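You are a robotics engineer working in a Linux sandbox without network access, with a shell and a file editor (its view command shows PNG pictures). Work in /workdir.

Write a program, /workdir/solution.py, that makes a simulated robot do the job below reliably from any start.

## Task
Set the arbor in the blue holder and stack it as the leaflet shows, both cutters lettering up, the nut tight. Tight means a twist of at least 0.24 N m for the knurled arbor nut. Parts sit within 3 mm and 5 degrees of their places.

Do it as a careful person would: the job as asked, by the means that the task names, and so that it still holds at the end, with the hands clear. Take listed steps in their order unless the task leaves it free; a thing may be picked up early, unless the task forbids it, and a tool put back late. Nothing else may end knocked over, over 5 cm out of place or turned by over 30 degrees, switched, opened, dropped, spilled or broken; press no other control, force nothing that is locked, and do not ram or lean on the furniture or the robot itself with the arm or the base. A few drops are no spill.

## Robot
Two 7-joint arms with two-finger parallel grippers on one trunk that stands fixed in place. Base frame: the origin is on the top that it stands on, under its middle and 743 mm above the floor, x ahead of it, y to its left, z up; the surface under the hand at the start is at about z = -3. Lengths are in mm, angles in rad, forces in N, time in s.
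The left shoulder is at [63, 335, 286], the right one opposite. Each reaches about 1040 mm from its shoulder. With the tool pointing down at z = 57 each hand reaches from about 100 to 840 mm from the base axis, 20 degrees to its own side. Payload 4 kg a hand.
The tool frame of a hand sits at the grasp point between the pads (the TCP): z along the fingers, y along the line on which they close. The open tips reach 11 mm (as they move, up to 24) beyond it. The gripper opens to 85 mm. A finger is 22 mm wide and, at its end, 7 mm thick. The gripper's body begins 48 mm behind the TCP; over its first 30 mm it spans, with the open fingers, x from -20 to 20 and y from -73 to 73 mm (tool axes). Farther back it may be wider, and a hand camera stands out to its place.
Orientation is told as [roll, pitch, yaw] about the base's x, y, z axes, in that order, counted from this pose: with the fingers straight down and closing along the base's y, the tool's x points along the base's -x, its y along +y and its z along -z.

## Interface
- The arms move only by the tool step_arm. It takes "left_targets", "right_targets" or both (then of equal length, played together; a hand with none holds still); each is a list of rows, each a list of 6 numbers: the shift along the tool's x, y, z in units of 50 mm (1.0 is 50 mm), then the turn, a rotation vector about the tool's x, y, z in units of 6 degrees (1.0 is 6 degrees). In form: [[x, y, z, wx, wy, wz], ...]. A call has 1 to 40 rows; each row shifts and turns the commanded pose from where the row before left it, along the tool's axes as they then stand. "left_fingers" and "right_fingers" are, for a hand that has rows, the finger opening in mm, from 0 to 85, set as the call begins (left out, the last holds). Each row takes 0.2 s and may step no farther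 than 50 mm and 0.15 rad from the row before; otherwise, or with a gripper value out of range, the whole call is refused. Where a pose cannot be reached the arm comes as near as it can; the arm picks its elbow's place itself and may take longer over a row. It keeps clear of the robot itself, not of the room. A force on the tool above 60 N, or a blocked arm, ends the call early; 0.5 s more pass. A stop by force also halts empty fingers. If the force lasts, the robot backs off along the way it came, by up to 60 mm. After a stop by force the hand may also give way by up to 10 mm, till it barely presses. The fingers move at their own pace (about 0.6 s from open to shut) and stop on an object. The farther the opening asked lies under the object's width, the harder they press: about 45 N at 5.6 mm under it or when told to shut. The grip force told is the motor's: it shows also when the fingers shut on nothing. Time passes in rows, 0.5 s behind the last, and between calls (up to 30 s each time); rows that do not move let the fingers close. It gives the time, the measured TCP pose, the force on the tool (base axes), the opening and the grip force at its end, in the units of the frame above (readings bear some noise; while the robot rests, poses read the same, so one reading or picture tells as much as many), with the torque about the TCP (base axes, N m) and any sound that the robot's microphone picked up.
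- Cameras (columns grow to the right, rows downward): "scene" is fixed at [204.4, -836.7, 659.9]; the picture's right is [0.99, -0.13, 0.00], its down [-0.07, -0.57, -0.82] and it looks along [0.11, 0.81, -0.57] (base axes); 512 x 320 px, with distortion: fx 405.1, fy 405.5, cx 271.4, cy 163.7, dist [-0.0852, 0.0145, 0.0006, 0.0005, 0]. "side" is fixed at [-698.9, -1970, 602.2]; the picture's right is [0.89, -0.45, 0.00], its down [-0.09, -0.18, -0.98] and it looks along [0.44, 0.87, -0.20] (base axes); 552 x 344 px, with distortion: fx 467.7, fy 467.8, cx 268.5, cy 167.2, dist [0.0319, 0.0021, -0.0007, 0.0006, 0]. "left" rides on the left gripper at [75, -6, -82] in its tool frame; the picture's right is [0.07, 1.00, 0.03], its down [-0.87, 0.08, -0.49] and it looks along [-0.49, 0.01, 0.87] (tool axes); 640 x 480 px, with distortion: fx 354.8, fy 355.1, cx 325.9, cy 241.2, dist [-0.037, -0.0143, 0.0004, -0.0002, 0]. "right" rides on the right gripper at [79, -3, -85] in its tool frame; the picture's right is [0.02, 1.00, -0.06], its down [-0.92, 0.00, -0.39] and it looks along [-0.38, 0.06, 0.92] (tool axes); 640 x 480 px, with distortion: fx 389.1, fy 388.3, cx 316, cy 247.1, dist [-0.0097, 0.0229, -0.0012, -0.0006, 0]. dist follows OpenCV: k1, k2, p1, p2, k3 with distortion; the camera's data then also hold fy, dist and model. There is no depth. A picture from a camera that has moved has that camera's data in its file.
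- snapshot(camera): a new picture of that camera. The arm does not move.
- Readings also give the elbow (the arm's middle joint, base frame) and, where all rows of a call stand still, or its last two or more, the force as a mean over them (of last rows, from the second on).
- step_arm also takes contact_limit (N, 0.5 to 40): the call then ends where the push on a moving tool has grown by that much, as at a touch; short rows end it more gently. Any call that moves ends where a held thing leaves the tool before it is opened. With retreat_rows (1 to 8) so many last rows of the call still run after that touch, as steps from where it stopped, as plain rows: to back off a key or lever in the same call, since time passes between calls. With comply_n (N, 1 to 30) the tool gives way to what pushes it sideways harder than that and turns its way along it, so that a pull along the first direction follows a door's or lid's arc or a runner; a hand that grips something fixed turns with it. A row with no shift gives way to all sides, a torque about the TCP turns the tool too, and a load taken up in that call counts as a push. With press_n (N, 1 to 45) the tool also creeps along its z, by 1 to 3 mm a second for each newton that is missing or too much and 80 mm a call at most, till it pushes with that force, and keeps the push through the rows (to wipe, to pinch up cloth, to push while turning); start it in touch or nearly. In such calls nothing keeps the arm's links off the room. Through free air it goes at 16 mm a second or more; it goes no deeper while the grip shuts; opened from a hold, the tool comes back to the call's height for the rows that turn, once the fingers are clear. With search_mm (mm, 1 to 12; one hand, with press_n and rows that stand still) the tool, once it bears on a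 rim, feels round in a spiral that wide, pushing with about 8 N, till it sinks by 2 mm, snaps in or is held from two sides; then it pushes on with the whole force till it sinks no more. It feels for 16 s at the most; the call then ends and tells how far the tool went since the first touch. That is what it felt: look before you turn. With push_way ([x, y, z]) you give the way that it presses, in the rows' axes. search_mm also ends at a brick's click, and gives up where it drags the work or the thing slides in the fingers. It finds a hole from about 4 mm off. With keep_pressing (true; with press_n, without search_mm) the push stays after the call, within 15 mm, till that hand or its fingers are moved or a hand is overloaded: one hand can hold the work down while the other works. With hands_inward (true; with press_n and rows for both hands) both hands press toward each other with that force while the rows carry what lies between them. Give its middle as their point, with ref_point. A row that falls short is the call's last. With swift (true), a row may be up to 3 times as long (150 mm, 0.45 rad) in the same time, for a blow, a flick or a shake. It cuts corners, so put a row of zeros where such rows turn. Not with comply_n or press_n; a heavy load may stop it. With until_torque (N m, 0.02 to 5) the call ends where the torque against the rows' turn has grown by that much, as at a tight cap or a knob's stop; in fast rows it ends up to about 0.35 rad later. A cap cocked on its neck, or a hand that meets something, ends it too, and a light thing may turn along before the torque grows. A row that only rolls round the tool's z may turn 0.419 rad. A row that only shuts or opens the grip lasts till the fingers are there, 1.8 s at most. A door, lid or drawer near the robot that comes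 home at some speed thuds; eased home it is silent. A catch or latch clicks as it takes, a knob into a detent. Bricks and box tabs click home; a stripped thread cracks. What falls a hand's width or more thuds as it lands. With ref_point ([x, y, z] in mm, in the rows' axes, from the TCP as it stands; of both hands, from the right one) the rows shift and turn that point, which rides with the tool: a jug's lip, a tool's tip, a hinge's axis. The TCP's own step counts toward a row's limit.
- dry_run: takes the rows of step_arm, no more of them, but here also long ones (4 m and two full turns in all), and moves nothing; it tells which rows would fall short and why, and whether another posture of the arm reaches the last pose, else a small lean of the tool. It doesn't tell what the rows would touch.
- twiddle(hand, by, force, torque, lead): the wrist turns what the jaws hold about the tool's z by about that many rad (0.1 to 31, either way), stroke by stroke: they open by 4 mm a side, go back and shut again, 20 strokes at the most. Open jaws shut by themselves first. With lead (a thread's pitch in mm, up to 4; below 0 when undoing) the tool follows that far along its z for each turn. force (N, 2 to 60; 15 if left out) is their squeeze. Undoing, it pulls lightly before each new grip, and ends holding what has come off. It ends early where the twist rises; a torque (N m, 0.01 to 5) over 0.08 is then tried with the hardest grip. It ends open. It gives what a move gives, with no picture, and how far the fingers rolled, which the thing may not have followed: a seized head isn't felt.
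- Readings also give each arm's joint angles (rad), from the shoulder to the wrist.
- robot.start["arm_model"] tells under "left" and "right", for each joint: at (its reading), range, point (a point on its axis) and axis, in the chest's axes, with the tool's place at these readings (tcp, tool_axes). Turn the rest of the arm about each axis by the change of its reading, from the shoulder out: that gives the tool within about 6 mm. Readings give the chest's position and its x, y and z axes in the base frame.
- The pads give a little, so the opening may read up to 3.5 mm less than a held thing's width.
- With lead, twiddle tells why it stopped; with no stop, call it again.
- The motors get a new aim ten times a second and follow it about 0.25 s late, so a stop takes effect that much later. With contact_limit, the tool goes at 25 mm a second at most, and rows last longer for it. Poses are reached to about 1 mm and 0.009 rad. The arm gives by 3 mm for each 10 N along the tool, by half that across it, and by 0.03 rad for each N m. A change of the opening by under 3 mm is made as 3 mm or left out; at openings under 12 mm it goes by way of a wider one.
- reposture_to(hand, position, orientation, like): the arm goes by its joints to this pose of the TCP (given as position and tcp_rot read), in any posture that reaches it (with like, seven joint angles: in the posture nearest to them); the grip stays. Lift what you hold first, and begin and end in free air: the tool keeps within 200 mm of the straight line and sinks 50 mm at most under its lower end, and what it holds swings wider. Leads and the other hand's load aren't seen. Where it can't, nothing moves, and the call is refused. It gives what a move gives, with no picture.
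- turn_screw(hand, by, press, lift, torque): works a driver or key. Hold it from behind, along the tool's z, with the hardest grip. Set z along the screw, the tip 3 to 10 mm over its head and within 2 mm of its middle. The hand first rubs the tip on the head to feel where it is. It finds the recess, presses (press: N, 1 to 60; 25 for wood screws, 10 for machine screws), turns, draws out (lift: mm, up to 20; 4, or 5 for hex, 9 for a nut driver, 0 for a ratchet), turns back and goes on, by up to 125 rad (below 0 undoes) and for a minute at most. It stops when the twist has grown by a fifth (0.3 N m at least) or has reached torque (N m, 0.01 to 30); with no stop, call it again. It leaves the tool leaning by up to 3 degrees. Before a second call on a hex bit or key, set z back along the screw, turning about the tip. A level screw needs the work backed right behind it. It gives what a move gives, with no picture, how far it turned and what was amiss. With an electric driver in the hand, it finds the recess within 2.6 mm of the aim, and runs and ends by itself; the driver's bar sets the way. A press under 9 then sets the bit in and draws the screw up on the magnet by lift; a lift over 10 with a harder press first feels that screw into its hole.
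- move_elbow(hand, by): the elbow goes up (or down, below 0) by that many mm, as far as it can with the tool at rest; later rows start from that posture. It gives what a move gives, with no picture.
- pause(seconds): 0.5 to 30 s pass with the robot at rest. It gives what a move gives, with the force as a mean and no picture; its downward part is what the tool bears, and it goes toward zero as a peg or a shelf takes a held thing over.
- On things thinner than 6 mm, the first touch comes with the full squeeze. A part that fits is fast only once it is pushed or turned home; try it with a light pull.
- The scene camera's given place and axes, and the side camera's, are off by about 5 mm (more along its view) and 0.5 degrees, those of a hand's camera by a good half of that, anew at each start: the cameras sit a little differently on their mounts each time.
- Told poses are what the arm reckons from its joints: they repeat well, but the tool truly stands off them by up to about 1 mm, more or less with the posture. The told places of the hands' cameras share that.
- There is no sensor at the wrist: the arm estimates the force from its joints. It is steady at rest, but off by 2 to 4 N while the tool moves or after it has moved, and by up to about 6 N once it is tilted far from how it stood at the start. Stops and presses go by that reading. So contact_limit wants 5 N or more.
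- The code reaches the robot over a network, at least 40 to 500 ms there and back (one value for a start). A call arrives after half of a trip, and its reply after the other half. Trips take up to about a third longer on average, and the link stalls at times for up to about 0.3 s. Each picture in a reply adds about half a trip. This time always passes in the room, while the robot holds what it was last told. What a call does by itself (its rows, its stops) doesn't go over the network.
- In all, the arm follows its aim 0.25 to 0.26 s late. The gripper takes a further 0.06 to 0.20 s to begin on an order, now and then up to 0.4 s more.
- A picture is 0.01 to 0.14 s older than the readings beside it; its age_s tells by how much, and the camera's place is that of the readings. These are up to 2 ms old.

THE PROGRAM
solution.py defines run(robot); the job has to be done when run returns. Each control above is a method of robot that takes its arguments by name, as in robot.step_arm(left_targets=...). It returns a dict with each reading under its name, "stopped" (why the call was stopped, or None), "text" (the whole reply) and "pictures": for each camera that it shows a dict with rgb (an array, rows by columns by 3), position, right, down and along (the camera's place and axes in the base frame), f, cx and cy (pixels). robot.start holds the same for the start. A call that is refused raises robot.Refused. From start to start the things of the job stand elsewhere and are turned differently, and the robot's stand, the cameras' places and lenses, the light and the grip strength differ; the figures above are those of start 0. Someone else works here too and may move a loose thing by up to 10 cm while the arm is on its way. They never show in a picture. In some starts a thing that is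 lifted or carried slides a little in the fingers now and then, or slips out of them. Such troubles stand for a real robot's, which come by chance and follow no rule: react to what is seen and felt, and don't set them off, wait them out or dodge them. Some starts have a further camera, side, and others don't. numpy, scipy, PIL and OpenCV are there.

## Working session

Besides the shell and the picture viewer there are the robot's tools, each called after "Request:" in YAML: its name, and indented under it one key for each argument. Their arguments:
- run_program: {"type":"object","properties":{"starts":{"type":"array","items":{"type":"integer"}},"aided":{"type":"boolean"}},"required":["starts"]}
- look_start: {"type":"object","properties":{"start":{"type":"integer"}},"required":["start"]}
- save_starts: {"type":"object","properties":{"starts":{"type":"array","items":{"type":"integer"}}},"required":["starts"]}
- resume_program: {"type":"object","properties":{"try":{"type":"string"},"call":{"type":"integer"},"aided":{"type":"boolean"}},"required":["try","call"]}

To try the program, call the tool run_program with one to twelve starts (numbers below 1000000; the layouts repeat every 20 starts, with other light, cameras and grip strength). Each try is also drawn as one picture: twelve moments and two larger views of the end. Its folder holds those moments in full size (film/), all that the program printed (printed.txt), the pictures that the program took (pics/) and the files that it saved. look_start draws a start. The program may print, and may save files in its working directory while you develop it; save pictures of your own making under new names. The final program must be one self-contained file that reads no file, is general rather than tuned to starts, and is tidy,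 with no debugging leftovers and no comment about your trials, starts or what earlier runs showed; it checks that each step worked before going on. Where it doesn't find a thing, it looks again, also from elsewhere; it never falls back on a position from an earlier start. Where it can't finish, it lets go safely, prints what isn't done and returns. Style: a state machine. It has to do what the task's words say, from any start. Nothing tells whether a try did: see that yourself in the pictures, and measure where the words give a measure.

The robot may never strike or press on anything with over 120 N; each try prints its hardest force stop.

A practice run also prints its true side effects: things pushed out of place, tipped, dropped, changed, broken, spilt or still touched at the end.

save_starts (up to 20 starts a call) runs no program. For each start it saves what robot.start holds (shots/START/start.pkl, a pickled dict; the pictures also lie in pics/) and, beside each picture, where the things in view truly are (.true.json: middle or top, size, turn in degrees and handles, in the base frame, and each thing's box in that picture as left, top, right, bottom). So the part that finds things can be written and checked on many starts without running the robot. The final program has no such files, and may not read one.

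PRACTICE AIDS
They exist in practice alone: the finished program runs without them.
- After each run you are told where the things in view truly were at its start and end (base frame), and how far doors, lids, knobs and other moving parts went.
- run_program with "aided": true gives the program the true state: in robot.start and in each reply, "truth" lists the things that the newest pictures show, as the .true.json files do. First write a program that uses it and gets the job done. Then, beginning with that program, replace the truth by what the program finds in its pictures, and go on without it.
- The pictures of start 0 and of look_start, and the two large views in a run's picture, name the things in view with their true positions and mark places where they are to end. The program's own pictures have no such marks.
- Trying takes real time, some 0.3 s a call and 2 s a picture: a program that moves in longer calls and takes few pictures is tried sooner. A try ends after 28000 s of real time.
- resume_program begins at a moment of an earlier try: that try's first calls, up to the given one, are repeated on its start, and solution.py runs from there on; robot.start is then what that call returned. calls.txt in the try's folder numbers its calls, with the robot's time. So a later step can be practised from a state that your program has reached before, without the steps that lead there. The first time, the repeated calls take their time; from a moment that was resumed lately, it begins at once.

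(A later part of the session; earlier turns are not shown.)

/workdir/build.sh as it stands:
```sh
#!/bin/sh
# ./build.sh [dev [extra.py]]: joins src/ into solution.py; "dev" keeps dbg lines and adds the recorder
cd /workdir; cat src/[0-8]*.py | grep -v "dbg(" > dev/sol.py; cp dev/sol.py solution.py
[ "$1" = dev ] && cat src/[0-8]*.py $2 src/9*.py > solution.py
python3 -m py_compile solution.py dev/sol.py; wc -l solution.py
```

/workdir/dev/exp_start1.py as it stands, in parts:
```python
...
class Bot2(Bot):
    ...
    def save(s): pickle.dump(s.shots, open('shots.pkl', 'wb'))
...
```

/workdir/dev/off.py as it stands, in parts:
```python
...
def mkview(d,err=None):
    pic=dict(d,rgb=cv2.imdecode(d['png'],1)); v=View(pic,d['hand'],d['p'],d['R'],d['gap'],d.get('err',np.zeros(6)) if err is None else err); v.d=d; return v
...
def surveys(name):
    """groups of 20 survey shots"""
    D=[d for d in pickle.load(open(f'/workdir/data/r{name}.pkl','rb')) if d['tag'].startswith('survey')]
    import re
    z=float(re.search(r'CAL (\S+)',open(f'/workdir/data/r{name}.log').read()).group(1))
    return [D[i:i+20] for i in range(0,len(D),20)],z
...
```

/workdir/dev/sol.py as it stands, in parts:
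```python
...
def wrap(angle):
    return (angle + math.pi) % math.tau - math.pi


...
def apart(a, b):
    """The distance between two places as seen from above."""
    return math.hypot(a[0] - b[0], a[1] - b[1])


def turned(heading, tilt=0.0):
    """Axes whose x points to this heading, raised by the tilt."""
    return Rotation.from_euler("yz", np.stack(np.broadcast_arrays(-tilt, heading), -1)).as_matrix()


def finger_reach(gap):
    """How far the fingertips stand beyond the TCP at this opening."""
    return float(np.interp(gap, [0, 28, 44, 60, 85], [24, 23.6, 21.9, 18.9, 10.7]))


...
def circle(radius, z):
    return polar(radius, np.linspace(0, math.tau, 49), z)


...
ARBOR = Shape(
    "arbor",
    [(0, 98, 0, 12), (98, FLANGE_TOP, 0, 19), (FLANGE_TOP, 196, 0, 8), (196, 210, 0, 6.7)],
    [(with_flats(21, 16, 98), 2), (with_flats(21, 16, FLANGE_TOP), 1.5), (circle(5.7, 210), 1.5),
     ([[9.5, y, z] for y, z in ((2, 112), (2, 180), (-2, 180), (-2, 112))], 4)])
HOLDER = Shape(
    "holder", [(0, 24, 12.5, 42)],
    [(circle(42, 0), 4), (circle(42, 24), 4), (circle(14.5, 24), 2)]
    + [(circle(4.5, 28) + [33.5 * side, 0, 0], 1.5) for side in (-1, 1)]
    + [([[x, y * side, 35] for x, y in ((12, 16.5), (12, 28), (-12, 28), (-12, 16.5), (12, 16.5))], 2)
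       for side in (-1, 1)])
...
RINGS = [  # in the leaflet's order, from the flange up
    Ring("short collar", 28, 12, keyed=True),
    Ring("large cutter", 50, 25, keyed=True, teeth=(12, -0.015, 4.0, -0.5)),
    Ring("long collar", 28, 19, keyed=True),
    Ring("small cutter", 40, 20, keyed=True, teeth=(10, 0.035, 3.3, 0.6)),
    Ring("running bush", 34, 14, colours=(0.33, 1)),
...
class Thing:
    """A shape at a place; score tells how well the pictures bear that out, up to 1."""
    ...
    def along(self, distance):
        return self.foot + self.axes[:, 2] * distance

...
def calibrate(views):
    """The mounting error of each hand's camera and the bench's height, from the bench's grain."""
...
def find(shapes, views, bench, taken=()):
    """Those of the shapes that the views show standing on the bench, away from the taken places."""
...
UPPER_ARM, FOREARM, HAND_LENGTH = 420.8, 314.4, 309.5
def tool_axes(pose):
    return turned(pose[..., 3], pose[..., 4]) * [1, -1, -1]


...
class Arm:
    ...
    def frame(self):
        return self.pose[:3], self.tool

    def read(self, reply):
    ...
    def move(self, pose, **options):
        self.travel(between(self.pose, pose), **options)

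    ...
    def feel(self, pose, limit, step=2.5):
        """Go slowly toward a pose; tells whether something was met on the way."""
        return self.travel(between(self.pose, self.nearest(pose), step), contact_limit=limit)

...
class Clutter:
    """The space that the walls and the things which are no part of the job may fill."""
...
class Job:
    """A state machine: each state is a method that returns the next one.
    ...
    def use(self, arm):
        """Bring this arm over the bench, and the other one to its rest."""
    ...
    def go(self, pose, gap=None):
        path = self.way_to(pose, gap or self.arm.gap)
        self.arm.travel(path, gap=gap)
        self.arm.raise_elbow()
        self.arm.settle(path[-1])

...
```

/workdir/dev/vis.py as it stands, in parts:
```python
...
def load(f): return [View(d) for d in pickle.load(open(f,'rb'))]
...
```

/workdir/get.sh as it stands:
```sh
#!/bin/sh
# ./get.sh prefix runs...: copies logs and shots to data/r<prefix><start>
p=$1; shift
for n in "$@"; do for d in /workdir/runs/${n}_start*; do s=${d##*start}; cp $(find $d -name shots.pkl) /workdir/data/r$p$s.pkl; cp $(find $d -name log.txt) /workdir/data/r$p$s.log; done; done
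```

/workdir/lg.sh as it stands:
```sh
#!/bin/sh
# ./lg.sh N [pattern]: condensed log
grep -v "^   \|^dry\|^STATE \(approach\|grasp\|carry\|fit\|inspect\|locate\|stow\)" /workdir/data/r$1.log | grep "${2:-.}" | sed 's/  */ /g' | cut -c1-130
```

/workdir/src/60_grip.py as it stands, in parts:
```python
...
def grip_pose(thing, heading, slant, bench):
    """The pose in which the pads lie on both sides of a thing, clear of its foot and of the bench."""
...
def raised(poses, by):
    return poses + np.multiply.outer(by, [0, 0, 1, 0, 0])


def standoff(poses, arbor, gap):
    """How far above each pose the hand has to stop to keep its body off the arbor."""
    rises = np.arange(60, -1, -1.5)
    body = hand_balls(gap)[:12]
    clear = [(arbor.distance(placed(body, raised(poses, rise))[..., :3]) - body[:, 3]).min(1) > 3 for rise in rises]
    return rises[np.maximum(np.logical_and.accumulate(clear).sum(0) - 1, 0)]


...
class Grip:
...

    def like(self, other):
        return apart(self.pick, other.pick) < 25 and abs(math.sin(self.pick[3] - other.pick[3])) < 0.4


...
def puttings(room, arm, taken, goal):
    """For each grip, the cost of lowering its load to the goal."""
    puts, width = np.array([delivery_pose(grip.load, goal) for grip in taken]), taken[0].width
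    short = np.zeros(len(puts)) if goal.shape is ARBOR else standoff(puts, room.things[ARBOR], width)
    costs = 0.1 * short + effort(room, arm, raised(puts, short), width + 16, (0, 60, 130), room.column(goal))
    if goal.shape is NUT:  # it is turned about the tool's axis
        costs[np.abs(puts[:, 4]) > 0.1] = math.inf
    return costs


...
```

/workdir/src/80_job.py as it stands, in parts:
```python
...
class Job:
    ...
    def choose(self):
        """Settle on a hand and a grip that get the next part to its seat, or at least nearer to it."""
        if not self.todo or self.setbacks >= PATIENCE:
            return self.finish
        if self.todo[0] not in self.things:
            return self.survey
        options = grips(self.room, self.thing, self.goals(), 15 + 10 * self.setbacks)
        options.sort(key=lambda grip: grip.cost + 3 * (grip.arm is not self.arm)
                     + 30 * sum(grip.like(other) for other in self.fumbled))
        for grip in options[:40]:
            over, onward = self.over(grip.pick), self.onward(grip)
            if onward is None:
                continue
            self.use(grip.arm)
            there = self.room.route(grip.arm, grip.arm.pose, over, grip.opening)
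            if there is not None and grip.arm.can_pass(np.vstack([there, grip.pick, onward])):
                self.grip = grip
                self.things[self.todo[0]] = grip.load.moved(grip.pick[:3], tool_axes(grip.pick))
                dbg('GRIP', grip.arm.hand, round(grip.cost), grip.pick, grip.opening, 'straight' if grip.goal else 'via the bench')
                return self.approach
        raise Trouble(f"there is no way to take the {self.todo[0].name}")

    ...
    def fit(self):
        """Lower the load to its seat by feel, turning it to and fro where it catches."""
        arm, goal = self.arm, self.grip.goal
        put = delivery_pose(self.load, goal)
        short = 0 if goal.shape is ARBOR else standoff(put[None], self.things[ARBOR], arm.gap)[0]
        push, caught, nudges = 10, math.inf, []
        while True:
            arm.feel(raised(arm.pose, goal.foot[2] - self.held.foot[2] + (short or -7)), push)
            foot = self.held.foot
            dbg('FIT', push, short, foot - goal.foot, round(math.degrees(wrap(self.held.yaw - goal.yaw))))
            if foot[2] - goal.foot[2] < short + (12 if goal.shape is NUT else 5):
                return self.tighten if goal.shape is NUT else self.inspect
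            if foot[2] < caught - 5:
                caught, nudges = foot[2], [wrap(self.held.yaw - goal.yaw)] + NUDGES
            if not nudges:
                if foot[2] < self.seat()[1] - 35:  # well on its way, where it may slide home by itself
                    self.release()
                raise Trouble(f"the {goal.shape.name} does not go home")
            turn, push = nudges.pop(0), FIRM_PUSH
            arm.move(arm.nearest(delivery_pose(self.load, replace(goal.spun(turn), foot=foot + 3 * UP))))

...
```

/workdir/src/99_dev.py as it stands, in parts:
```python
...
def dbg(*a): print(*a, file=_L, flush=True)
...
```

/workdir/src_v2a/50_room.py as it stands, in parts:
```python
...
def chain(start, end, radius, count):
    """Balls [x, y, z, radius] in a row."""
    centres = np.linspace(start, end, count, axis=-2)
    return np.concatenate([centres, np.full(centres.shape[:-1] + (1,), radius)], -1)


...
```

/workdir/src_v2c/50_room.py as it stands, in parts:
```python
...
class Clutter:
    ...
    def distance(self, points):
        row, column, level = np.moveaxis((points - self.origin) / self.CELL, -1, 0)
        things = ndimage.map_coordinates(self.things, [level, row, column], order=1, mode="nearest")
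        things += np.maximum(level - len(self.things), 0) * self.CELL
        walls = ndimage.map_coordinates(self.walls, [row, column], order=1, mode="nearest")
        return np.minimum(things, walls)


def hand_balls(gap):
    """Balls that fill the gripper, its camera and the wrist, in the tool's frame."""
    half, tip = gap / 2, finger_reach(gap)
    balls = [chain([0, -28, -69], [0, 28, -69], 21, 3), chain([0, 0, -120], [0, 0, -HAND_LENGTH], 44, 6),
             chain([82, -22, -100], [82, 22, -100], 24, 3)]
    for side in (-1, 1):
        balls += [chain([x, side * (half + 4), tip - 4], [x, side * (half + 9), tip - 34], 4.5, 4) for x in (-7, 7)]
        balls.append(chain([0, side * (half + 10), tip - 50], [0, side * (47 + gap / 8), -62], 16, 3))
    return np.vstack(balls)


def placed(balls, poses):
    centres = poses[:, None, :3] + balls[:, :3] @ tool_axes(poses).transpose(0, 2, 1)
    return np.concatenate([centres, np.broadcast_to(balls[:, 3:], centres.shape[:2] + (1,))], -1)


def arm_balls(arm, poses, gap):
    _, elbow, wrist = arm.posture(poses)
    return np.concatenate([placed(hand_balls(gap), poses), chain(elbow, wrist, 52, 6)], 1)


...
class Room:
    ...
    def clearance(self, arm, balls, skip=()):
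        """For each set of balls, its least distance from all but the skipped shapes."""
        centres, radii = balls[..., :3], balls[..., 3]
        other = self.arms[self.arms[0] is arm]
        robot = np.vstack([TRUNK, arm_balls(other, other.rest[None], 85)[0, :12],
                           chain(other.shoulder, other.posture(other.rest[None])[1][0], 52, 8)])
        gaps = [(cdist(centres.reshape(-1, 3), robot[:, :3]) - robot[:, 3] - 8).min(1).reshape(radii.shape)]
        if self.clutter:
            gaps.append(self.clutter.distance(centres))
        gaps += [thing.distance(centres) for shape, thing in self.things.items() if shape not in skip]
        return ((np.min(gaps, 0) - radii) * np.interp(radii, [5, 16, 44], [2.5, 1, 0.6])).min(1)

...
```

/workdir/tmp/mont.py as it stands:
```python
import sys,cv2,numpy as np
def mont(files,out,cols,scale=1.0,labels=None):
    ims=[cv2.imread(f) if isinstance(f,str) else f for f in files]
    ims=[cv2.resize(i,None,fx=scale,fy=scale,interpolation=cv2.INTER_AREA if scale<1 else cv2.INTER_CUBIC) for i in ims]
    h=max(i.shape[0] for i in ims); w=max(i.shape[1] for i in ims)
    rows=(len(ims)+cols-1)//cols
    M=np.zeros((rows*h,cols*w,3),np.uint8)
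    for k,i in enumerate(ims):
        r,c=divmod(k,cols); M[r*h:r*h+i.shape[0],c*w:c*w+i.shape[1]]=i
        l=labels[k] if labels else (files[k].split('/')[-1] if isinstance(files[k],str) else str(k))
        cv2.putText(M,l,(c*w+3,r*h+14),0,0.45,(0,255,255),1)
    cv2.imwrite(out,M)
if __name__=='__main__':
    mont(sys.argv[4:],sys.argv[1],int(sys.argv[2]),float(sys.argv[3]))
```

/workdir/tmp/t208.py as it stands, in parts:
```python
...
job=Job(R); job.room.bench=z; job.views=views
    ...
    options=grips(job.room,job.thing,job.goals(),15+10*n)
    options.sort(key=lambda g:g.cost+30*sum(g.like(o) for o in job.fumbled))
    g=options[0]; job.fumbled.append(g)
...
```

```bash
cd /workdir && python3 - <<'E'
L=[l.split() for l in open('runs/040_start208/calls.txt')]
for i,l in enumerate(L):
    if l[-1]=='dry_run' and int(l[0])>260 and L[i+1][-1]!='dry_run':
        print(l[0],[(x[-1][:4],round(float(x[1])-float(p[1]),1)) for p,x in zip(L[i:i+9],L[i+1:i+10])])
import json,glob,numpy as np,math
for f in sorted(glob.glob('runs/040_start208/pics/*.json')):
    d=json.load(open(f))
    if d['position'][2]<330 and int(f.split('/')[-1][:3])>150: print(f.split('/')[-1],d['position'],d['along'])
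E
```

```text
265 [('step', 3.2), ('step', 1.3), ('snap', 0.1), ('step', 6.4), ('step', 2.5), ('step', 1.2), ('step', 1.9), ('step', 3.2), ('repo', 1.0)]
327 [('step', 2.8), ('step', 1.3), ('step', 1.3), ('snap', 0.1), ('step', 6.4), ('step', 2.8), ('step', 1.2), ('step', 1.9), ('step', 2.8)]
390 [('step', 2.9), ('step', 1.2), ('snap', 0.2), ('step', 6.4), ('step', 3.6), ('step', 1.3), ('step', 1.8), ('step', 2.9), ('repo', 0.9)]
448 [('step', 3.5), ('snap', 0.1), ('step', 6.4), ('step', 2.5), ('step', 1.3), ('step', 1.8), ('step', 3.5), ('repo', 0.9), ('step', 1.7)]
505 [('step', 3.3), ('step', 1.2), ('step', 1.3), ('snap', 0.1), ('step', 6.3), ('step', 2.7), ('step', 1.2), ('step', 1.9), ('step', 3.3)]
568 [('step', 2.9), ('step', 1.3), ('step', 1.2), ('snap', 0.1), ('step', 6.4), ('step', 2.5), ('step', 1.3), ('step', 1.8), ('step', 2.9)]
627 [('step', 4.7), ('step', 1.2), ('step', 1.2), ('snap', 0.2), ('step', 6.3), ('step', 3.2), ('step', 1.2), ('step', 1.9), ('step', 4.2)]
686 [('step', 3.3), ('step', 1.2), ('snap', 0.2), ('step', 6.3), ('step', 2.7), ('step', 1.3), ('step', 1.8), ('step', 3.3), ('repo', 0.9)]
744 [('step', 3.7), ('step', 1.2), ('snap', 0.2), ('step', 6.3), ('step', 2.6), ('step', 1.2), ('step', 1.8), ('step', 3.5), ('repo', 0.9)]
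802 [('step', 3.3), ('snap', 0.1), ('step', 6.4), ('step', 2.5), ('step', 1.3), ('step', 1.8), ('step', 2.9), ('repo', 0.8), ('step', 1.7)]
859 [('step', 2.8), ('snap', 0.2), ('step', 6.3), ('step', 3.5), ('step', 1.3), ('step', 1.8), ('step', 2.9), ('repo', 0.9), ('step', 1.6)]
214_left.json [-30.1, -116.6, 271.8] [0.3876, -0.0935, -0.917]
219_left.json [-31.3, -116.3, 109.8] [0.3912, -0.1012, -0.9147]
221_left.json [-31.2, -116.1, 109.8] [0.3912, -0.1002, -0.9148]
226_left.json [377.4, 86.0, 263.0] [-0.3987, -0.0338, -0.9164]
231_left.json [378.0, 86.0, 271.0] [-0.3989, -0.0341, -0.9164]
236_left.json [502.1, 362.8, 271.1] [-0.2085, -0.3424, -0.9162]
241_left.json [501.3, 363.1, 107.2] [-0.2077, -0.3419, -0.9165]
244_left.json [501.3, 363.2, 107.1] [-0.2076, -0.3419, -0.9165]
307_right.json [430.7, 105.9, 271.3] [-0.405, -0.0758, -0.9112]
373_right.json [419.6, 137.4, 270.5] [-0.3393, -0.2309, -0.9119]
438_right.json [419.6, 138.8, 271.5] [-0.3379, -0.2326, -0.912]
497_left.json [432.6, 99.9, 271.4] [-0.4004, -0.0008, -0.9163]
558_right.json [431.4, 101.1, 269.9] [-0.4123, -0.0491, -0.9097]
624_right.json [419.7, 138.4, 271.0] [-0.3391, -0.2368, -0.9105]
684_left.json [299.0, 29.0, 271.3] [0.2511, 0.3151, -0.9153]
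744_right.json [431.5, 101.8, 271.1] [-0.4091, -0.0552, -0.9108]
804_left.json [432.1, 101.1, 271.2] [-0.3998, -0.0081, -0.9166]
862_right.json [418.0, 137.8, 273.6] [-0.3191, -0.2282, -0.9198]
920_left.json [443.0, 39.9, 242.2] [-0.5565, 0.3479, -0.7544]
```

```bash
cd /workdir && sed -i 's/in S\[0\]/in S[3]/' tmp/t208.py && python3 - < tmp/t208.py; python3 - <<'E'
from PIL import Image
fs=['307_right','684_left','920_left','373_right']
M=Image.new('RGB',(1280,960))
for k,f in enumerate(fs): M.paste(Image.open(f'/workdir/runs/040_start208/pics/{f}.png'),((k%2)*640,(k//2)*480))
M.save('/workdir/tmp/m208b.png')
E
```

```text
[294.66  74.91  -0.44] -134.00462232619523
long collar [349.08  96.36  -0.44] 150 0.4 True
small cutter [185.16 114.07  -0.44] 32 0.49 True
running bush [255.72 -60.2   -0.44] -4 0.5 True
nut [322.32 412.73  -0.44] 0 0.59 True
holder [294.66  74.91  -0.44] -134 0.36 True
arbor [294.66  74.91 -72.44] -134 0.0 True
short collar [294.66  74.91  37.56] -134 0.0 True
large cutter [294.66  74.91  49.56] -134 0.0 True
1 right 30 [349.08  96.36  25.66   6.39   0.  ] 54.0 True {'holder': np.float64(5.2), 'arbor': np.float64(6.5), 'large cutter': np.float64(11.7)} 13.2
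2 right 30 [349.08  96.36  25.66   6.81   0.  ] 54.0 True {'holder': np.float64(9.0), 'arbor': np.float64(6.5), 'large cutter': np.float64(12.5)} 8.0
3 right 30 [349.08  96.36  25.66   6.39   0.  ] 54.0 True {'holder': np.float64(5.2), 'arbor': np.float64(6.5), 'large cutter': np.float64(11.7)} 13.2
4 right 30 [349.08  96.36  25.66   6.81   0.  ] 54.0 True {'holder': np.float64(9.0), 'arbor': np.float64(6.5), 'large cutter': np.float64(12.5)} 8.0
5 left 83 [349.08  96.36  25.66   4.09   0.  ] 40.0 True {'holder': np.float64(-3.8), 'arbor': np.float64(2.0), 'large cutter': np.float64(3.4)} 63.6
6 right 30 [349.08  96.36  25.66   6.39   0.  ] 54.0 True {'holder': np.float64(5.2), 'arbor': np.float64(6.5), 'large cutter': np.float64(11.7)} 13.2
7 right 30 [349.08  96.36  25.66   6.81   0.  ] 54.0 True {'holder': np.float64(9.0), 'arbor': np.float64(6.5), 'large cutter': np.float64(12.5)} 8.0
8 left 83 [349.08  96.36  25.66   4.09   0.  ] 40.0 True {'holder': np.float64(-3.8), 'arbor': np.float64(2.0), 'large cutter': np.float64(3.4)} 63.6
9 right 118 [354.36  94.66  27.86   5.97  -0.3 ] 40.0 True {'holder': np.float64(-5.7), 'arbor': np.float64(17.3), 'large cutter': np.float64(16.1)} 16.9
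10 right 30 [349.08  96.36  25.66   6.39   0.  ] 54.0 True {'holder': np.float64(5.2), 'arbor': np.float64(6.5), 'large cutter': np.float64(11.7)} 13.2
11 right 30 [349.08  96.36  25.66   6.81   0.  ] 54.0 True {'holder': np.float64(9.0), 'arbor': np.float64(6.5), 'large cutter': np.float64(12.5)} 8.0
```

View /workdir/tmp/m208b.png

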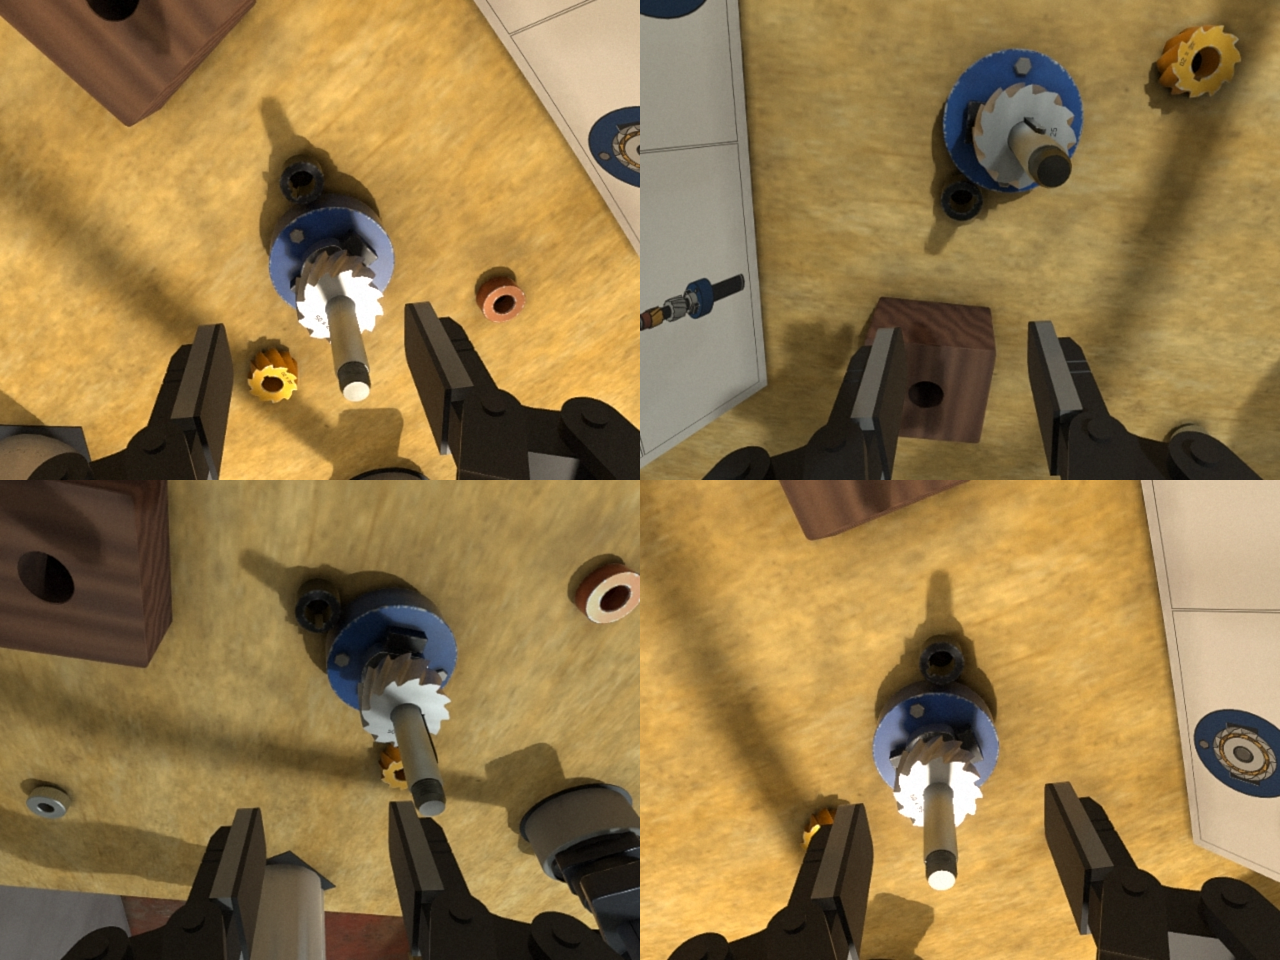

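```bash
cd /workdir && cat > dev/expD.py <<'E'


# ---- DEV: probe the hand's outline against the arbor's top (resume 040_start208 @218)
def _search(self):
    H = self.things[HOLDER]
    A = Thing(ARBOR, H.along(-72), turned(H.yaw if abs(wrap(H.yaw - math.radians(-134))) < 1 else H.yaw + math.pi)); self.things[ARBOR] = A
    top = A.along(210); dbg('TOP', top)
    for hand in (1, 0):
        self.use(self.arms[hand]); arm = self.arm
        for x, y in ([(-66, 0), (-58, 0), (-50, 0), (-42, 0), (-34, 0), (-58, 25), (-58, -25), (-50, 40), (-50, -40), (-45, 55), (-45, -55), (58, 30), (50, 50), (50, -50)] if hand else [(-66, 0), (-58, 0), (-50, 40), (-50, -40), (50, 50), (50, -50)]):
            pose = np.r_[0, 0, top[2] + 45, 0.38, 0.0]
            pose[:2] = (top - tool_axes(pose) @ [x, y, 0])[:2]
            self.go(pose, 40)
            low = pose.copy(); low[2] = self.room.bench + 27
            met = arm.feel(low, 6, step=3)
            f, t = arm.force.copy(), arm.torque.copy()
            dbg('PROBE', arm.hand, (x, y), met, 'top in tool', (top - arm.pose[:3]) @ arm.tool, 'tipz', round(arm.pose[2] - finger_reach(arm.gap) - self.room.bench, 1), 'F', f @ arm.tool, 'T', t @ arm.tool, 'at', (np.cross(f, t) / (f @ f + 1e-6) * 1000) @ arm.tool)
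            arm.move(pose)
    return self.finish
Job.search = _search
E
./build.sh dev dev/expD.py
```

```text
1690 solution.py
```

Request:
resume_program:
  try: "040_start208"
  call: 218

```text
start 208: the program ran to its end; ended at 962 s after 154 calls; force stops 0; side effects: none; picture: runs/042_start208/film.png
truly, at the start (base frame, mm): stub arbor middle [354.0, -2.0, 104.0], turned -67.0 degrees; short collar middle [254.0, 35.0, 5.0], turned -30.0 degrees; large slab cutter middle [84.0, -90.0, 12.0], turned 20.0 degrees; long collar middle [461.0, 290.0, 9.0], turned 51.0 degrees; small slab cutter middle [185.0, 114.0, 9.0], turned 32.0 degrees; running bush middle [255.0, -61.0, 6.0], turned -9.0 degrees; knurled arbor nut middle [322.0, 413.0, 8.0], turned 85.0 degrees; leaflet middle [509.0, -89.0, 134.0], turned -135.0 degrees; arbor block middle [451.0, 188.0, 26.0], turned -134.0 degrees
truly, at the end (base frame, mm): stub arbor middle [294.0, 75.0, 32.0], turned -133.0 degrees; short collar middle [294.0, 75.0, 43.0], turned -132.0 degrees; large slab cutter middle [294.0, 75.0, 62.0], turned -132.0 degrees; long collar middle [349.0, 95.0, 9.0], turned 154.0 degrees; small slab cutter middle [185.0, 114.0, 9.0], turned 32.0 degrees; running bush middle [255.0, -61.0, 6.0], turned -9.0 degrees; knurled arbor nut middle [322.0, 413.0, 8.0], turned 85.0 degrees
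Not done, still to be fitted: arbor, short collar, large cutter, long collar, small cutter, running bush, nut
real 247 pics 20
```

```bash
cd /workdir && ./get.sh h 042 && ./lg.sh h208 "PROBE\|TOP\|TROUBLE" ; grep PROBE data/rh208.log | sed 's/  */ /g' | sed 's/.*T \[/T [/' | head -20
```

```text
TOP [294.63 74.96 137.6 ]
PROBE right (-66, 0) False top in tool [ -66.83 0.49 -110.6 ] tipz 4.8 F [ 0.74 0.83 -1.3 ] T [ 0.12 -0.23 -0.14] at [-141.93 -19.
PROBE right (-58, 0) True top in tool [-57.92 0.2 -83.9 ] tipz 31.8 F [ 1.47 0.9 -0.2 ] T [ 0.07 -0.25 -0.01] at [ -19.74 0.14 -14
PROBE right (-50, 0) True top in tool [-49.62 0.42 -83.8 ] tipz 31.9 F [ 1.6 0.85 -1.3 ] T [ 0.06 -0.19 -0.17] at [-78.58 38.16 -7
PROBE right (-42, 0) True top in tool [-42.44 0.14 -83.89] tipz 31.9 F [ 0.69 0.17 -0.5 ] T [ 0.05 -0.05 -0.13] at [-64.92 83.06 -
PROBE right (-34, 0) True top in tool [-34.46 -0.1 -83.73] tipz 31.8 F [-0.92 -0.15 -2.1 ] T [-0.17 -0.14 -0.15] at [-52.79 41.5 2
PROBE right (-58, 25) True top in tool [-58.81 25.03 -96.8 ] tipz 19.0 F [ 1.48 1.13 -1.8 ] T [ 0.06 -0.36 -0.15] at [-120.15 17.6
PROBE right (-58, -25) True top in tool [-58.57 -25.39 -96.8 ] tipz 18.8 F [1.33 0.97 0.5 ] T [ 0.01 -0.2 0.01] at [ 37.34 -3.82 -
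PROBE right (-50, 40) True top in tool [ -49.96 40.02 -102.72] tipz 13.1 F [-0.15 1.45 -1.3 ] T [ 0.12 -0.25 -0.06] at [-108.74 -4
PROBE right (-50, -40) True top in tool [-50.73 -39.99 -96.78] tipz 19.1 F [-0.04 1.71 -0.49] T [ 0.19 0. -0.02] at [ -10.63 -29.9
PROBE right (-45, 55) False top in tool [ -44.93 55.02 -110.8 ] tipz 4.8 F [ 1.5 1.36 -0.2 ] T [ 0.03 -0.31 -0.03] at [ -24.92 9.4
PROBE right (-45, -55) False top in tool [ -45.16 -55.74 -111.22] tipz 3.9 F [1.42 1.32 0.79] T [ 0.21 -0.24 -0.2 ] at [ -16.91 10
PROBE right (58, 30) False top in tool [ 57.4 30.47 -109.6 ] tipz 6.0 F [ 0.84 0.33 -0.3 ] T [-0.09 -0.26 -0.28] at [-190.55 291.2
PROBE right (50, 50) False top in tool [ 49.61 49.14 -112.85] tipz 3.1 F [ 1.3 2.67 -0.62] T [ 0.32 -0.32 -0.09] at [ -47.51 -9.06
PROBE right (50, -50) False top in tool [ 50.58 -50.14 -111.7 ] tipz 3.8 F [0.56 0.76 0.3 ] T [ 0.11 -0.12 -0.03] at [ 12.81 51.16
PROBE left (-66, 0) False top in tool [ -66.32 -0.19 -109.84] tipz 5.9 F [ 0.39 0.38 -1.8 ] T [-0.02 -0.04 -0.22] at [-43.03 32.83
PROBE left (-58, 0) True top in tool [-58.52 1.22 -84. ] tipz 31.6 F [ 1.5 -0.25 -2.6 ] T [-0.09 -0.44 -0.3 ] at [-116.24 76.94 -7
PROBE left (-50, 40) True top in tool [ -49.78 39.37 -102.95] tipz 13.0 F [ 0.96 1.13 -3.4 ] T [ 0.12 0.02 -0.24] at [-15.6 -13.79
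PROBE left (-50, -40) True top in tool [-50.65 -40.22 -96.96] tipz 18.3 F [-0.89 0.25 -7.7 ] T [ 0.17 -0.05 -0.18] at [ -7.31 -24.
PROBE left (50, 50) False top in tool [ 48.82 50.6 -111.1 ] tipz 4.5 F [ 0.97 -0.02 -2.7 ] T [-0. -0.34 -0.12] at [-112.56 14.83 -
PROBE left (50, -50) False top in tool [ 50.18 -49.93 -110.7 ] tipz 4.9 F [ 0.83 0.33 -1.2 ] T [-0.08 -0.04 -0.06] at [-31.9 64.76
T [ 0.12 -0.23 -0.14] at [-141.93 -19.47 -93.09]
T [ 0.07 -0.25 -0.01] at [ -19.74 0.14 -143.38]
T [ 0.06 -0.19 -0.17] at [-78.58 38.16 -71.96]
T [ 0.05 -0.05 -0.13] at [-64.92 83.06 -61.46]
T [-0.17 -0.14 -0.15] at [-52.79 41.5 20.14]
T [ 0.06 -0.36 -0.15] at [-120.15 17.61 -87.74]
T [ 0.01 -0.2 0.01] at [ 37.34 -3.82 -92.91]
T [ 0.12 -0.25 -0.06] at [-108.74 -44.31 -37.27]
T [ 0.19 0. -0.02] at [ -10.63 -29.99 -104.29]
T [ 0.03 -0.31 -0.03] at [ -24.92 9.48 -122.46]
T [ 0.21 -0.24 -0.2 ] at [ -16.91 102.72 -141.88]
T [-0.09 -0.26 -0.28] at [-190.55 291.27 -208.46]
T [ 0.32 -0.32 -0.09] at [ -47.51 -9.06 -139.43]
T [ 0.11 -0.12 -0.03] at [ 12.81 51.16 -153.04]
T [-0.02 -0.04 -0.22] at [-43.03 32.83 -2.54]
T [-0.09 -0.44 -0.3 ] at [-116.24 76.94 -74.69]
T [ 0.12 0.02 -0.24] at [-15.6 -13.79 -9.03]
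T [ 0.17 -0.05 -0.18] at [ -7.31 -24.49 0.05]
T [-0. -0.34 -0.12] at [-112.56 14.83 -40.65]
T [-0.08 -0.04 -0.06] at [-31.9 64.76 -4.07]
```

```bash
cd /workdir && python3 - <<'E'
def sub(f,a,b):
    s=open(f).read(); assert s.count(a)==1,(f,a,s.count(a)); open(f,'w').write(s.replace(a,b))
sub('src/50_room.py','''def hand_balls(gap):
    """Balls that fill the gripper, its camera and the wrist, in the tool's frame."""
    half, tip = gap / 2, finger_reach(gap)
    balls = [chain([0, -28, -69], [0, 28, -69], 21, 3), chain([0, 0, -120], [0, 0, -HAND_LENGTH], 44, 6),
             chain([82, -22, -100], [82, 22, -100], 24, 3)]
''','''HAND_BODY = np.vstack([
    chain([0, -28, -69], [0, 28, -69], 21, 3),  # the palm
    np.c_[circle(46, -96)[:-1:3], np.full(16, 13)],  # the wide rim behind it
    chain([0, 0, -120], [0, 0, -HAND_LENGTH], 44, 6),  # the wrist
    chain([82, -22, -100], [82, 22, -100], 24, 3),  # the camera
])


def hand_balls(gap):
    """Balls that fill the hand's body and its fingers, in the tool's frame."""
    half, tip = gap / 2, finger_reach(gap)
    balls = [HAND_BODY]
''')
sub('src/50_room.py','arm_balls(other, other.rest[None], 85)[0, :12]','placed(HAND_BODY, other.rest[None])[0]')
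sub('src/60_grip.py','''    body = hand_balls(gap)[:12]
    clear = [(arbor.distance(placed(body, raised(poses, rise))[..., :3]) - body[:, 3]).min(1) > 3 for rise in rises]
''','''    bodies = (placed(HAND_BODY, raised(poses, rise)) for rise in rises)
    clear = [(arbor.distance(body[..., :3]) - body[..., 3]).min(1) > 3 for body in bodies]
''')
sub('src/60_grip.py','def standoff(poses, arbor, gap):','def standoff(poses, arbor):')
sub('src/60_grip.py','standoff(puts, room.things[ARBOR], width)','standoff(puts, room.things[ARBOR])')
sub('src/80_job.py','standoff(put[None], self.things[ARBOR], arm.gap)','standoff(put[None], self.things[ARBOR])')
sub('src/60_grip.py','''    def like(self, other):
        return apart(self.pick, other.pick) < 25 and abs(math.sin(self.pick[3] - other.pick[3])) < 0.4
''','''    def likeness(self, other):
        """1 for much the same grip, 0.5 if only the hand's lean differs, and otherwise 0."""
        if apart(self.pick, other.pick) > 25 or abs(math.sin(self.pick[3] - other.pick[3])) > 0.45:
            return 0
        return 1 if tool_axes(self.pick)[:, 2] @ tool_axes(other.pick)[:, 2] > 0.98 else 0.5
''')
sub('src/80_job.py','grip.like(other)','grip.likeness(other)')
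E
./build.sh && python3 - < tmp/t208.py | tail -11 | sed 's/np.float64//g'
python3 - <<'E'
import sys; sys.path.insert(0,'/workdir/dev')
import numpy as np, sol, final_v2c as old
for m in (old,sol):
    A=m.Thing(m.ARBOR,np.array([300,0,-72.]),np.eye(3)); z=38; out=[]
    for r in m.RINGS:
        t=m.Thing(r,np.array([300,0,z*1.]),np.eye(3)); z+=r.height
        P=np.array([m.grip_pose(t,0.,s,0) for s in m.STEEP_SLANTS])
        out.append((m.standoff(P,A,30) if m is old else m.standoff(P,A)).tolist())
    print(out)
E
```

```text
1629 solution.py
[294.66  74.91  -0.44] -134.00462232619523
long collar [349.08  96.36  -0.44] 150 0.4 True
small cutter [185.16 114.07  -0.44] 32 0.49 True
running bush [255.72 -60.2   -0.44] -4 0.5 True
nut [322.32 412.73  -0.44] 0 0.59 True
holder [294.66  74.91  -0.44] -134 0.36 True
arbor [294.66  74.91 -72.44] -134 0.0 True
short collar [294.66  74.91  37.56] -134 0.0 True
large cutter [294.66  74.91  49.56] -134 0.0 True
1 right 55 [354.6   95.79  27.86   6.18  -0.3 ] 54.0 True {'holder': (-0.3), 'arbor': (22.7), 'large cutter': (20.9)} 10.4
[[30.0, 30.0, 30.0, 0.0], [15.0, 15.0, 15.0, 0.0], [0.0, 0.0, 0.0, 0.0], [0.0, 0.0, 0.0, 0.0], [0.0, 0.0, 0.0, 0.0], [0.0, 0.0, 0.0, 0.0]]
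[[30.0, 30.0, 30.0, 0.0], [15.0, 15.0, 15.0, 0.0], [0.0, 0.0, 0.0, 0.0], [0.0, 0.0, 0.0, 0.0], [0.0, 0.0, 0.0, 0.0], [0.0, 0.0, 0.0, 0.0]]Traceback (most recent call last):
  File "<stdin>", line 16, in <module>
  File "<stdin>", line 16, in <lambda>
  File "<stdin>", line 16, in <genexpr>
AttributeError: 'Grip' object has no attribute 'like'
```

```bash
cd /workdir && sed -i 's/g.like(o)/g.likeness(o)/' tmp/t208.py && cat >> tmp/t208.py <<'E'
  print()
  options=sorted([g for g in options if g.goal],key=lambda g:g.cost)
  for g in options[:14]:
    b=arm_balls(g.arm,g.pick[None],g.opening)[0]
    print(g.arm.hand,round(g.cost),g.pick,g.opening,{s.name:round((t.distance(b[:,:3])-b[:,3]).min(),1) for s,t in job.things.items() if s in (ARBOR,HOLDER,RINGS[1])},round((job.room.clutter.distance(b[:,:3])-b[:,3]).min(),1))
E
python3 - < tmp/t208.py | tail -26 | sed 's/np.float64//g'
```

```text
1 right 55 [354.6   95.79  27.86   6.18  -0.3 ] 54.0 True {'holder': (-0.3), 'arbor': (22.7), 'large cutter': (20.9)} 10.4
2 left 77 [349.08  96.36  25.66   3.67   0.  ] 54.0 True {'holder': (9.0), 'arbor': (-6.3), 'large cutter': (12.5)} 43.1
3 right 55 [354.6   95.79  27.86   6.18  -0.3 ] 54.0 True {'holder': (-0.3), 'arbor': (22.7), 'large cutter': (20.9)} 10.4
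4 left 77 [349.08  96.36  25.66   3.67   0.  ] 54.0 True {'holder': (9.0), 'arbor': (-6.3), 'large cutter': (12.5)} 43.1
5 right 55 [354.6   95.79  27.86   6.18  -0.3 ] 54.0 True {'holder': (-0.3), 'arbor': (22.7), 'large cutter': (20.9)} 10.4
6 left 86 [349.08  96.36  25.66   6.18   0.  ] 54.0 True {'holder': (-1.4), 'arbor': (-7.7), 'large cutter': (5.9)} 20.1
7 left 77 [349.08  96.36  25.66   3.67   0.  ] 54.0 True {'holder': (9.0), 'arbor': (-6.3), 'large cutter': (12.5)} 43.1
8 right 143 [351.33 101.43  27.86   7.44  -0.3 ] 40.0 True {'holder': (-7.5), 'arbor': (15.5), 'large cutter': (13.8)} -20.4
9 right 55 [354.6   95.79  27.86   6.18  -0.3 ] 54.0 True {'holder': (-0.3), 'arbor': (22.7), 'large cutter': (20.9)} 10.4
10 left 148 [349.08  96.36  25.66   4.29   0.  ] 40.0 True {'holder': (-8.6), 'arbor': (-8.5), 'large cutter': (-0.9)} 42.8
11 left 77 [349.08  96.36  25.66   3.67   0.  ] 54.0 True {'holder': (9.0), 'arbor': (-6.3), 'large cutter': (12.5)} 43.1

right 55 [354.6   95.79  27.86   6.18  -0.3 ] 54.0 {'holder': (-0.3), 'arbor': (22.7), 'large cutter': (20.9)} 10.4
left 57 [354.6   95.79  27.86   6.18  -0.3 ] 54.0 {'holder': (-0.3), 'arbor': (22.7), 'large cutter': (20.9)} 10.4
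left 77 [349.08  96.36  25.66   3.67   0.  ] 54.0 {'holder': (9.0), 'arbor': (-6.3), 'large cutter': (12.5)} 43.1
right 77 [349.08  96.36  25.66   6.81   0.  ] 54.0 {'holder': (9.0), 'arbor': (-6.3), 'large cutter': (12.5)} 8.0
right 81 [349.08  96.36  25.66   6.39   0.  ] 54.0 {'holder': (5.2), 'arbor': (-7.0), 'large cutter': (11.7)} 13.2
left 81 [349.08  96.36  25.66   6.81   0.  ] 54.0 {'holder': (9.0), 'arbor': (-6.3), 'large cutter': (12.5)} 8.0
left 81 [349.08  96.36  25.66   6.39   0.  ] 54.0 {'holder': (5.2), 'arbor': (-7.0), 'large cutter': (11.7)} 13.2
left 82 [349.08  96.36  25.66   3.25   0.  ] 54.0 {'holder': (5.2), 'arbor': (-7.0), 'large cutter': (11.7)} 43.0
right 83 [349.08  96.36  25.66   3.67   0.  ] 54.0 {'holder': (9.0), 'arbor': (-6.3), 'large cutter': (12.5)} 43.1
left 83 [349.08  96.36  25.66   4.09   0.  ] 40.0 {'holder': (-3.8), 'arbor': (-5.5), 'large cutter': (3.4)} 43.3
right 83 [349.08  96.36  25.66   7.23   0.  ] 40.0 {'holder': (-3.8), 'arbor': (-5.5), 'large cutter': (3.4)} 8.2
left 86 [349.08  96.36  25.66   6.18   0.  ] 54.0 {'holder': (-1.4), 'arbor': (-7.7), 'large cutter': (5.9)} 20.1
right 86 [349.08  96.36  25.66   6.18   0.  ] 54.0 {'holder': (-1.4), 'arbor': (-7.7), 'large cutter': (5.9)} 20.1
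right 87 [349.08  96.36  25.66   3.25   0.  ] 54.0 {'holder': (5.2), 'arbor': (-7.0), 'large cutter': (11.7)} 43.0
```

```bash
cd /workdir && nproc && ls data/*.pkl | tr '\n' ' ' && cat > tmp/thold.py <<'E'
import sys; sys.path.insert(0,'/workdir/dev')
from off import *
from multiprocessing import Pool
cv2.setNumThreads(1)
class R: start=pickle.load(open('/workdir/shots/28/start.pkl','rb'))
def room_of(name):
    S,z=surveys(name); D=pickle.load(open(f'/workdir/data/r{name}.pkl','rb'))
    E={d['hand']:d['err'] for d in D}
    if min(np.abs(e).max() for e in E.values())==0:
        views=[mkview(d,np.zeros(6)) for d in S[0]]; z,_=calibrate(views)
    else: views=[mkview(d,E[d['hand']]) for d in S[0]]
    T=find([ARBOR]+RINGS+[HOLDER],views,z,[])
    return z,{s.name:(t.foot,t.axes) for s,t in T.items()},Clutter(views,z,T.values()).__dict__
if __name__=='__main__':
    import glob,re
    names={}
    for f in sorted(glob.glob('/workdir/data/r[def]*.pkl')):
        n=f.split('/')[-1][1:-4]
        if open(f[:-3]+'log').read().count('t0.0 ')>0: names[int(n[1:])%20]=n
    print(names)
    with Pool(4) as p: out=p.map(room_of,list(names.values()))
    pickle.dump(dict(zip(names,out)),open('/workdir/data/rooms.pkl','wb'))
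E
cp tmp/thold.py dev/thold.py && OMP_NUM_THREADS=1 timeout 560 python3 dev/thold.py
```

```text
2
data/F21_1.pkl data/F60_1.pkl data/F60_2.pkl data/F60_3.pkl data/Fa25_1.pkl data/Fa25_2.pkl data/Fb29_1.pkl data/Fb32_1.pkl data/Fb35_1.pkl data/Fb36_1.pkl data/Fb39_1.pkl data/LT.pkl data/cal.pkl data/cal2.pkl data/e1.pkl data/e2.pkl data/e3.pkl data/e4.pkl data/keyprof.pkl data/keyset.pkl data/n6.pkl data/r21.pkl data/r22.pkl data/r23.pkl data/r24.pkl data/r25.pkl data/r26.pkl data/r30.pkl data/r33.pkl data/r34.pkl data/r47.pkl data/r48.pkl data/r49.pkl data/r51.pkl data/r52.pkl data/r55.pkl data/r56.pkl data/r60.pkl data/ra25.pkl data/rb27.pkl data/rb28.pkl data/rb29.pkl data/rb32.pkl data/rb35.pkl data/rb36.pkl data/rb37.pkl data/rb38.pkl data/rb39.pkl data/rc32.pkl data/rc32b.pkl data/rc35.pkl data/rc36.pkl data/rc39.pkl data/rc41.pkl data/rc53.pkl data/rc54.pkl data/rc57.pkl data/rc60.pkl data/rd41.pkl data/rd42.pkl data/rd43.pkl data/rd44.pkl data/rd45.pkl data/rd46.pkl data/rd50.pkl data/rd53.pkl data/rd54.pkl data/rd57.pkl data/rd58.pkl data/rd59.pkl data/rd72.pkl data/rd80.pkl data/re101.pkl data/re102.pkl data/re103.pkl data/re104.pkl data/re105.pkl data/re106.pkl data/re107.pkl data/re108.pkl data/re109.pkl data/re111.pkl data/re115.pkl data/re116.pkl data/rg208.pkl data/rh208.pkl data/s1.pkl data/s10.pkl data/s11.pkl data/s12.pkl data/s13.pkl data/s14.pkl data/s15.pkl data/s16.pkl data/s17.pkl data/s18.pkl data/s19.pkl data/s2.pkl data/s20.pkl data/s3.pkl data/s4.pkl data/s5.pkl data/s6.pkl data/s7.pkl data/s8.pkl data/s9.pkl {1: 'e101', 2: 'e102', 3: 'e103', 4: 'e104', 5: 'e105', 6: 'e106', 10: 'd50', 13: 'd53', 14: 'd54', 17: 'd57', 18: 'd58', 19: 'd59', 12: 'd72', 0: 'd80', 7: 'e107', 8: 'e108', 9: 'e109', 11: 'e111', 15: 'e115', 16: 'e116'}
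```

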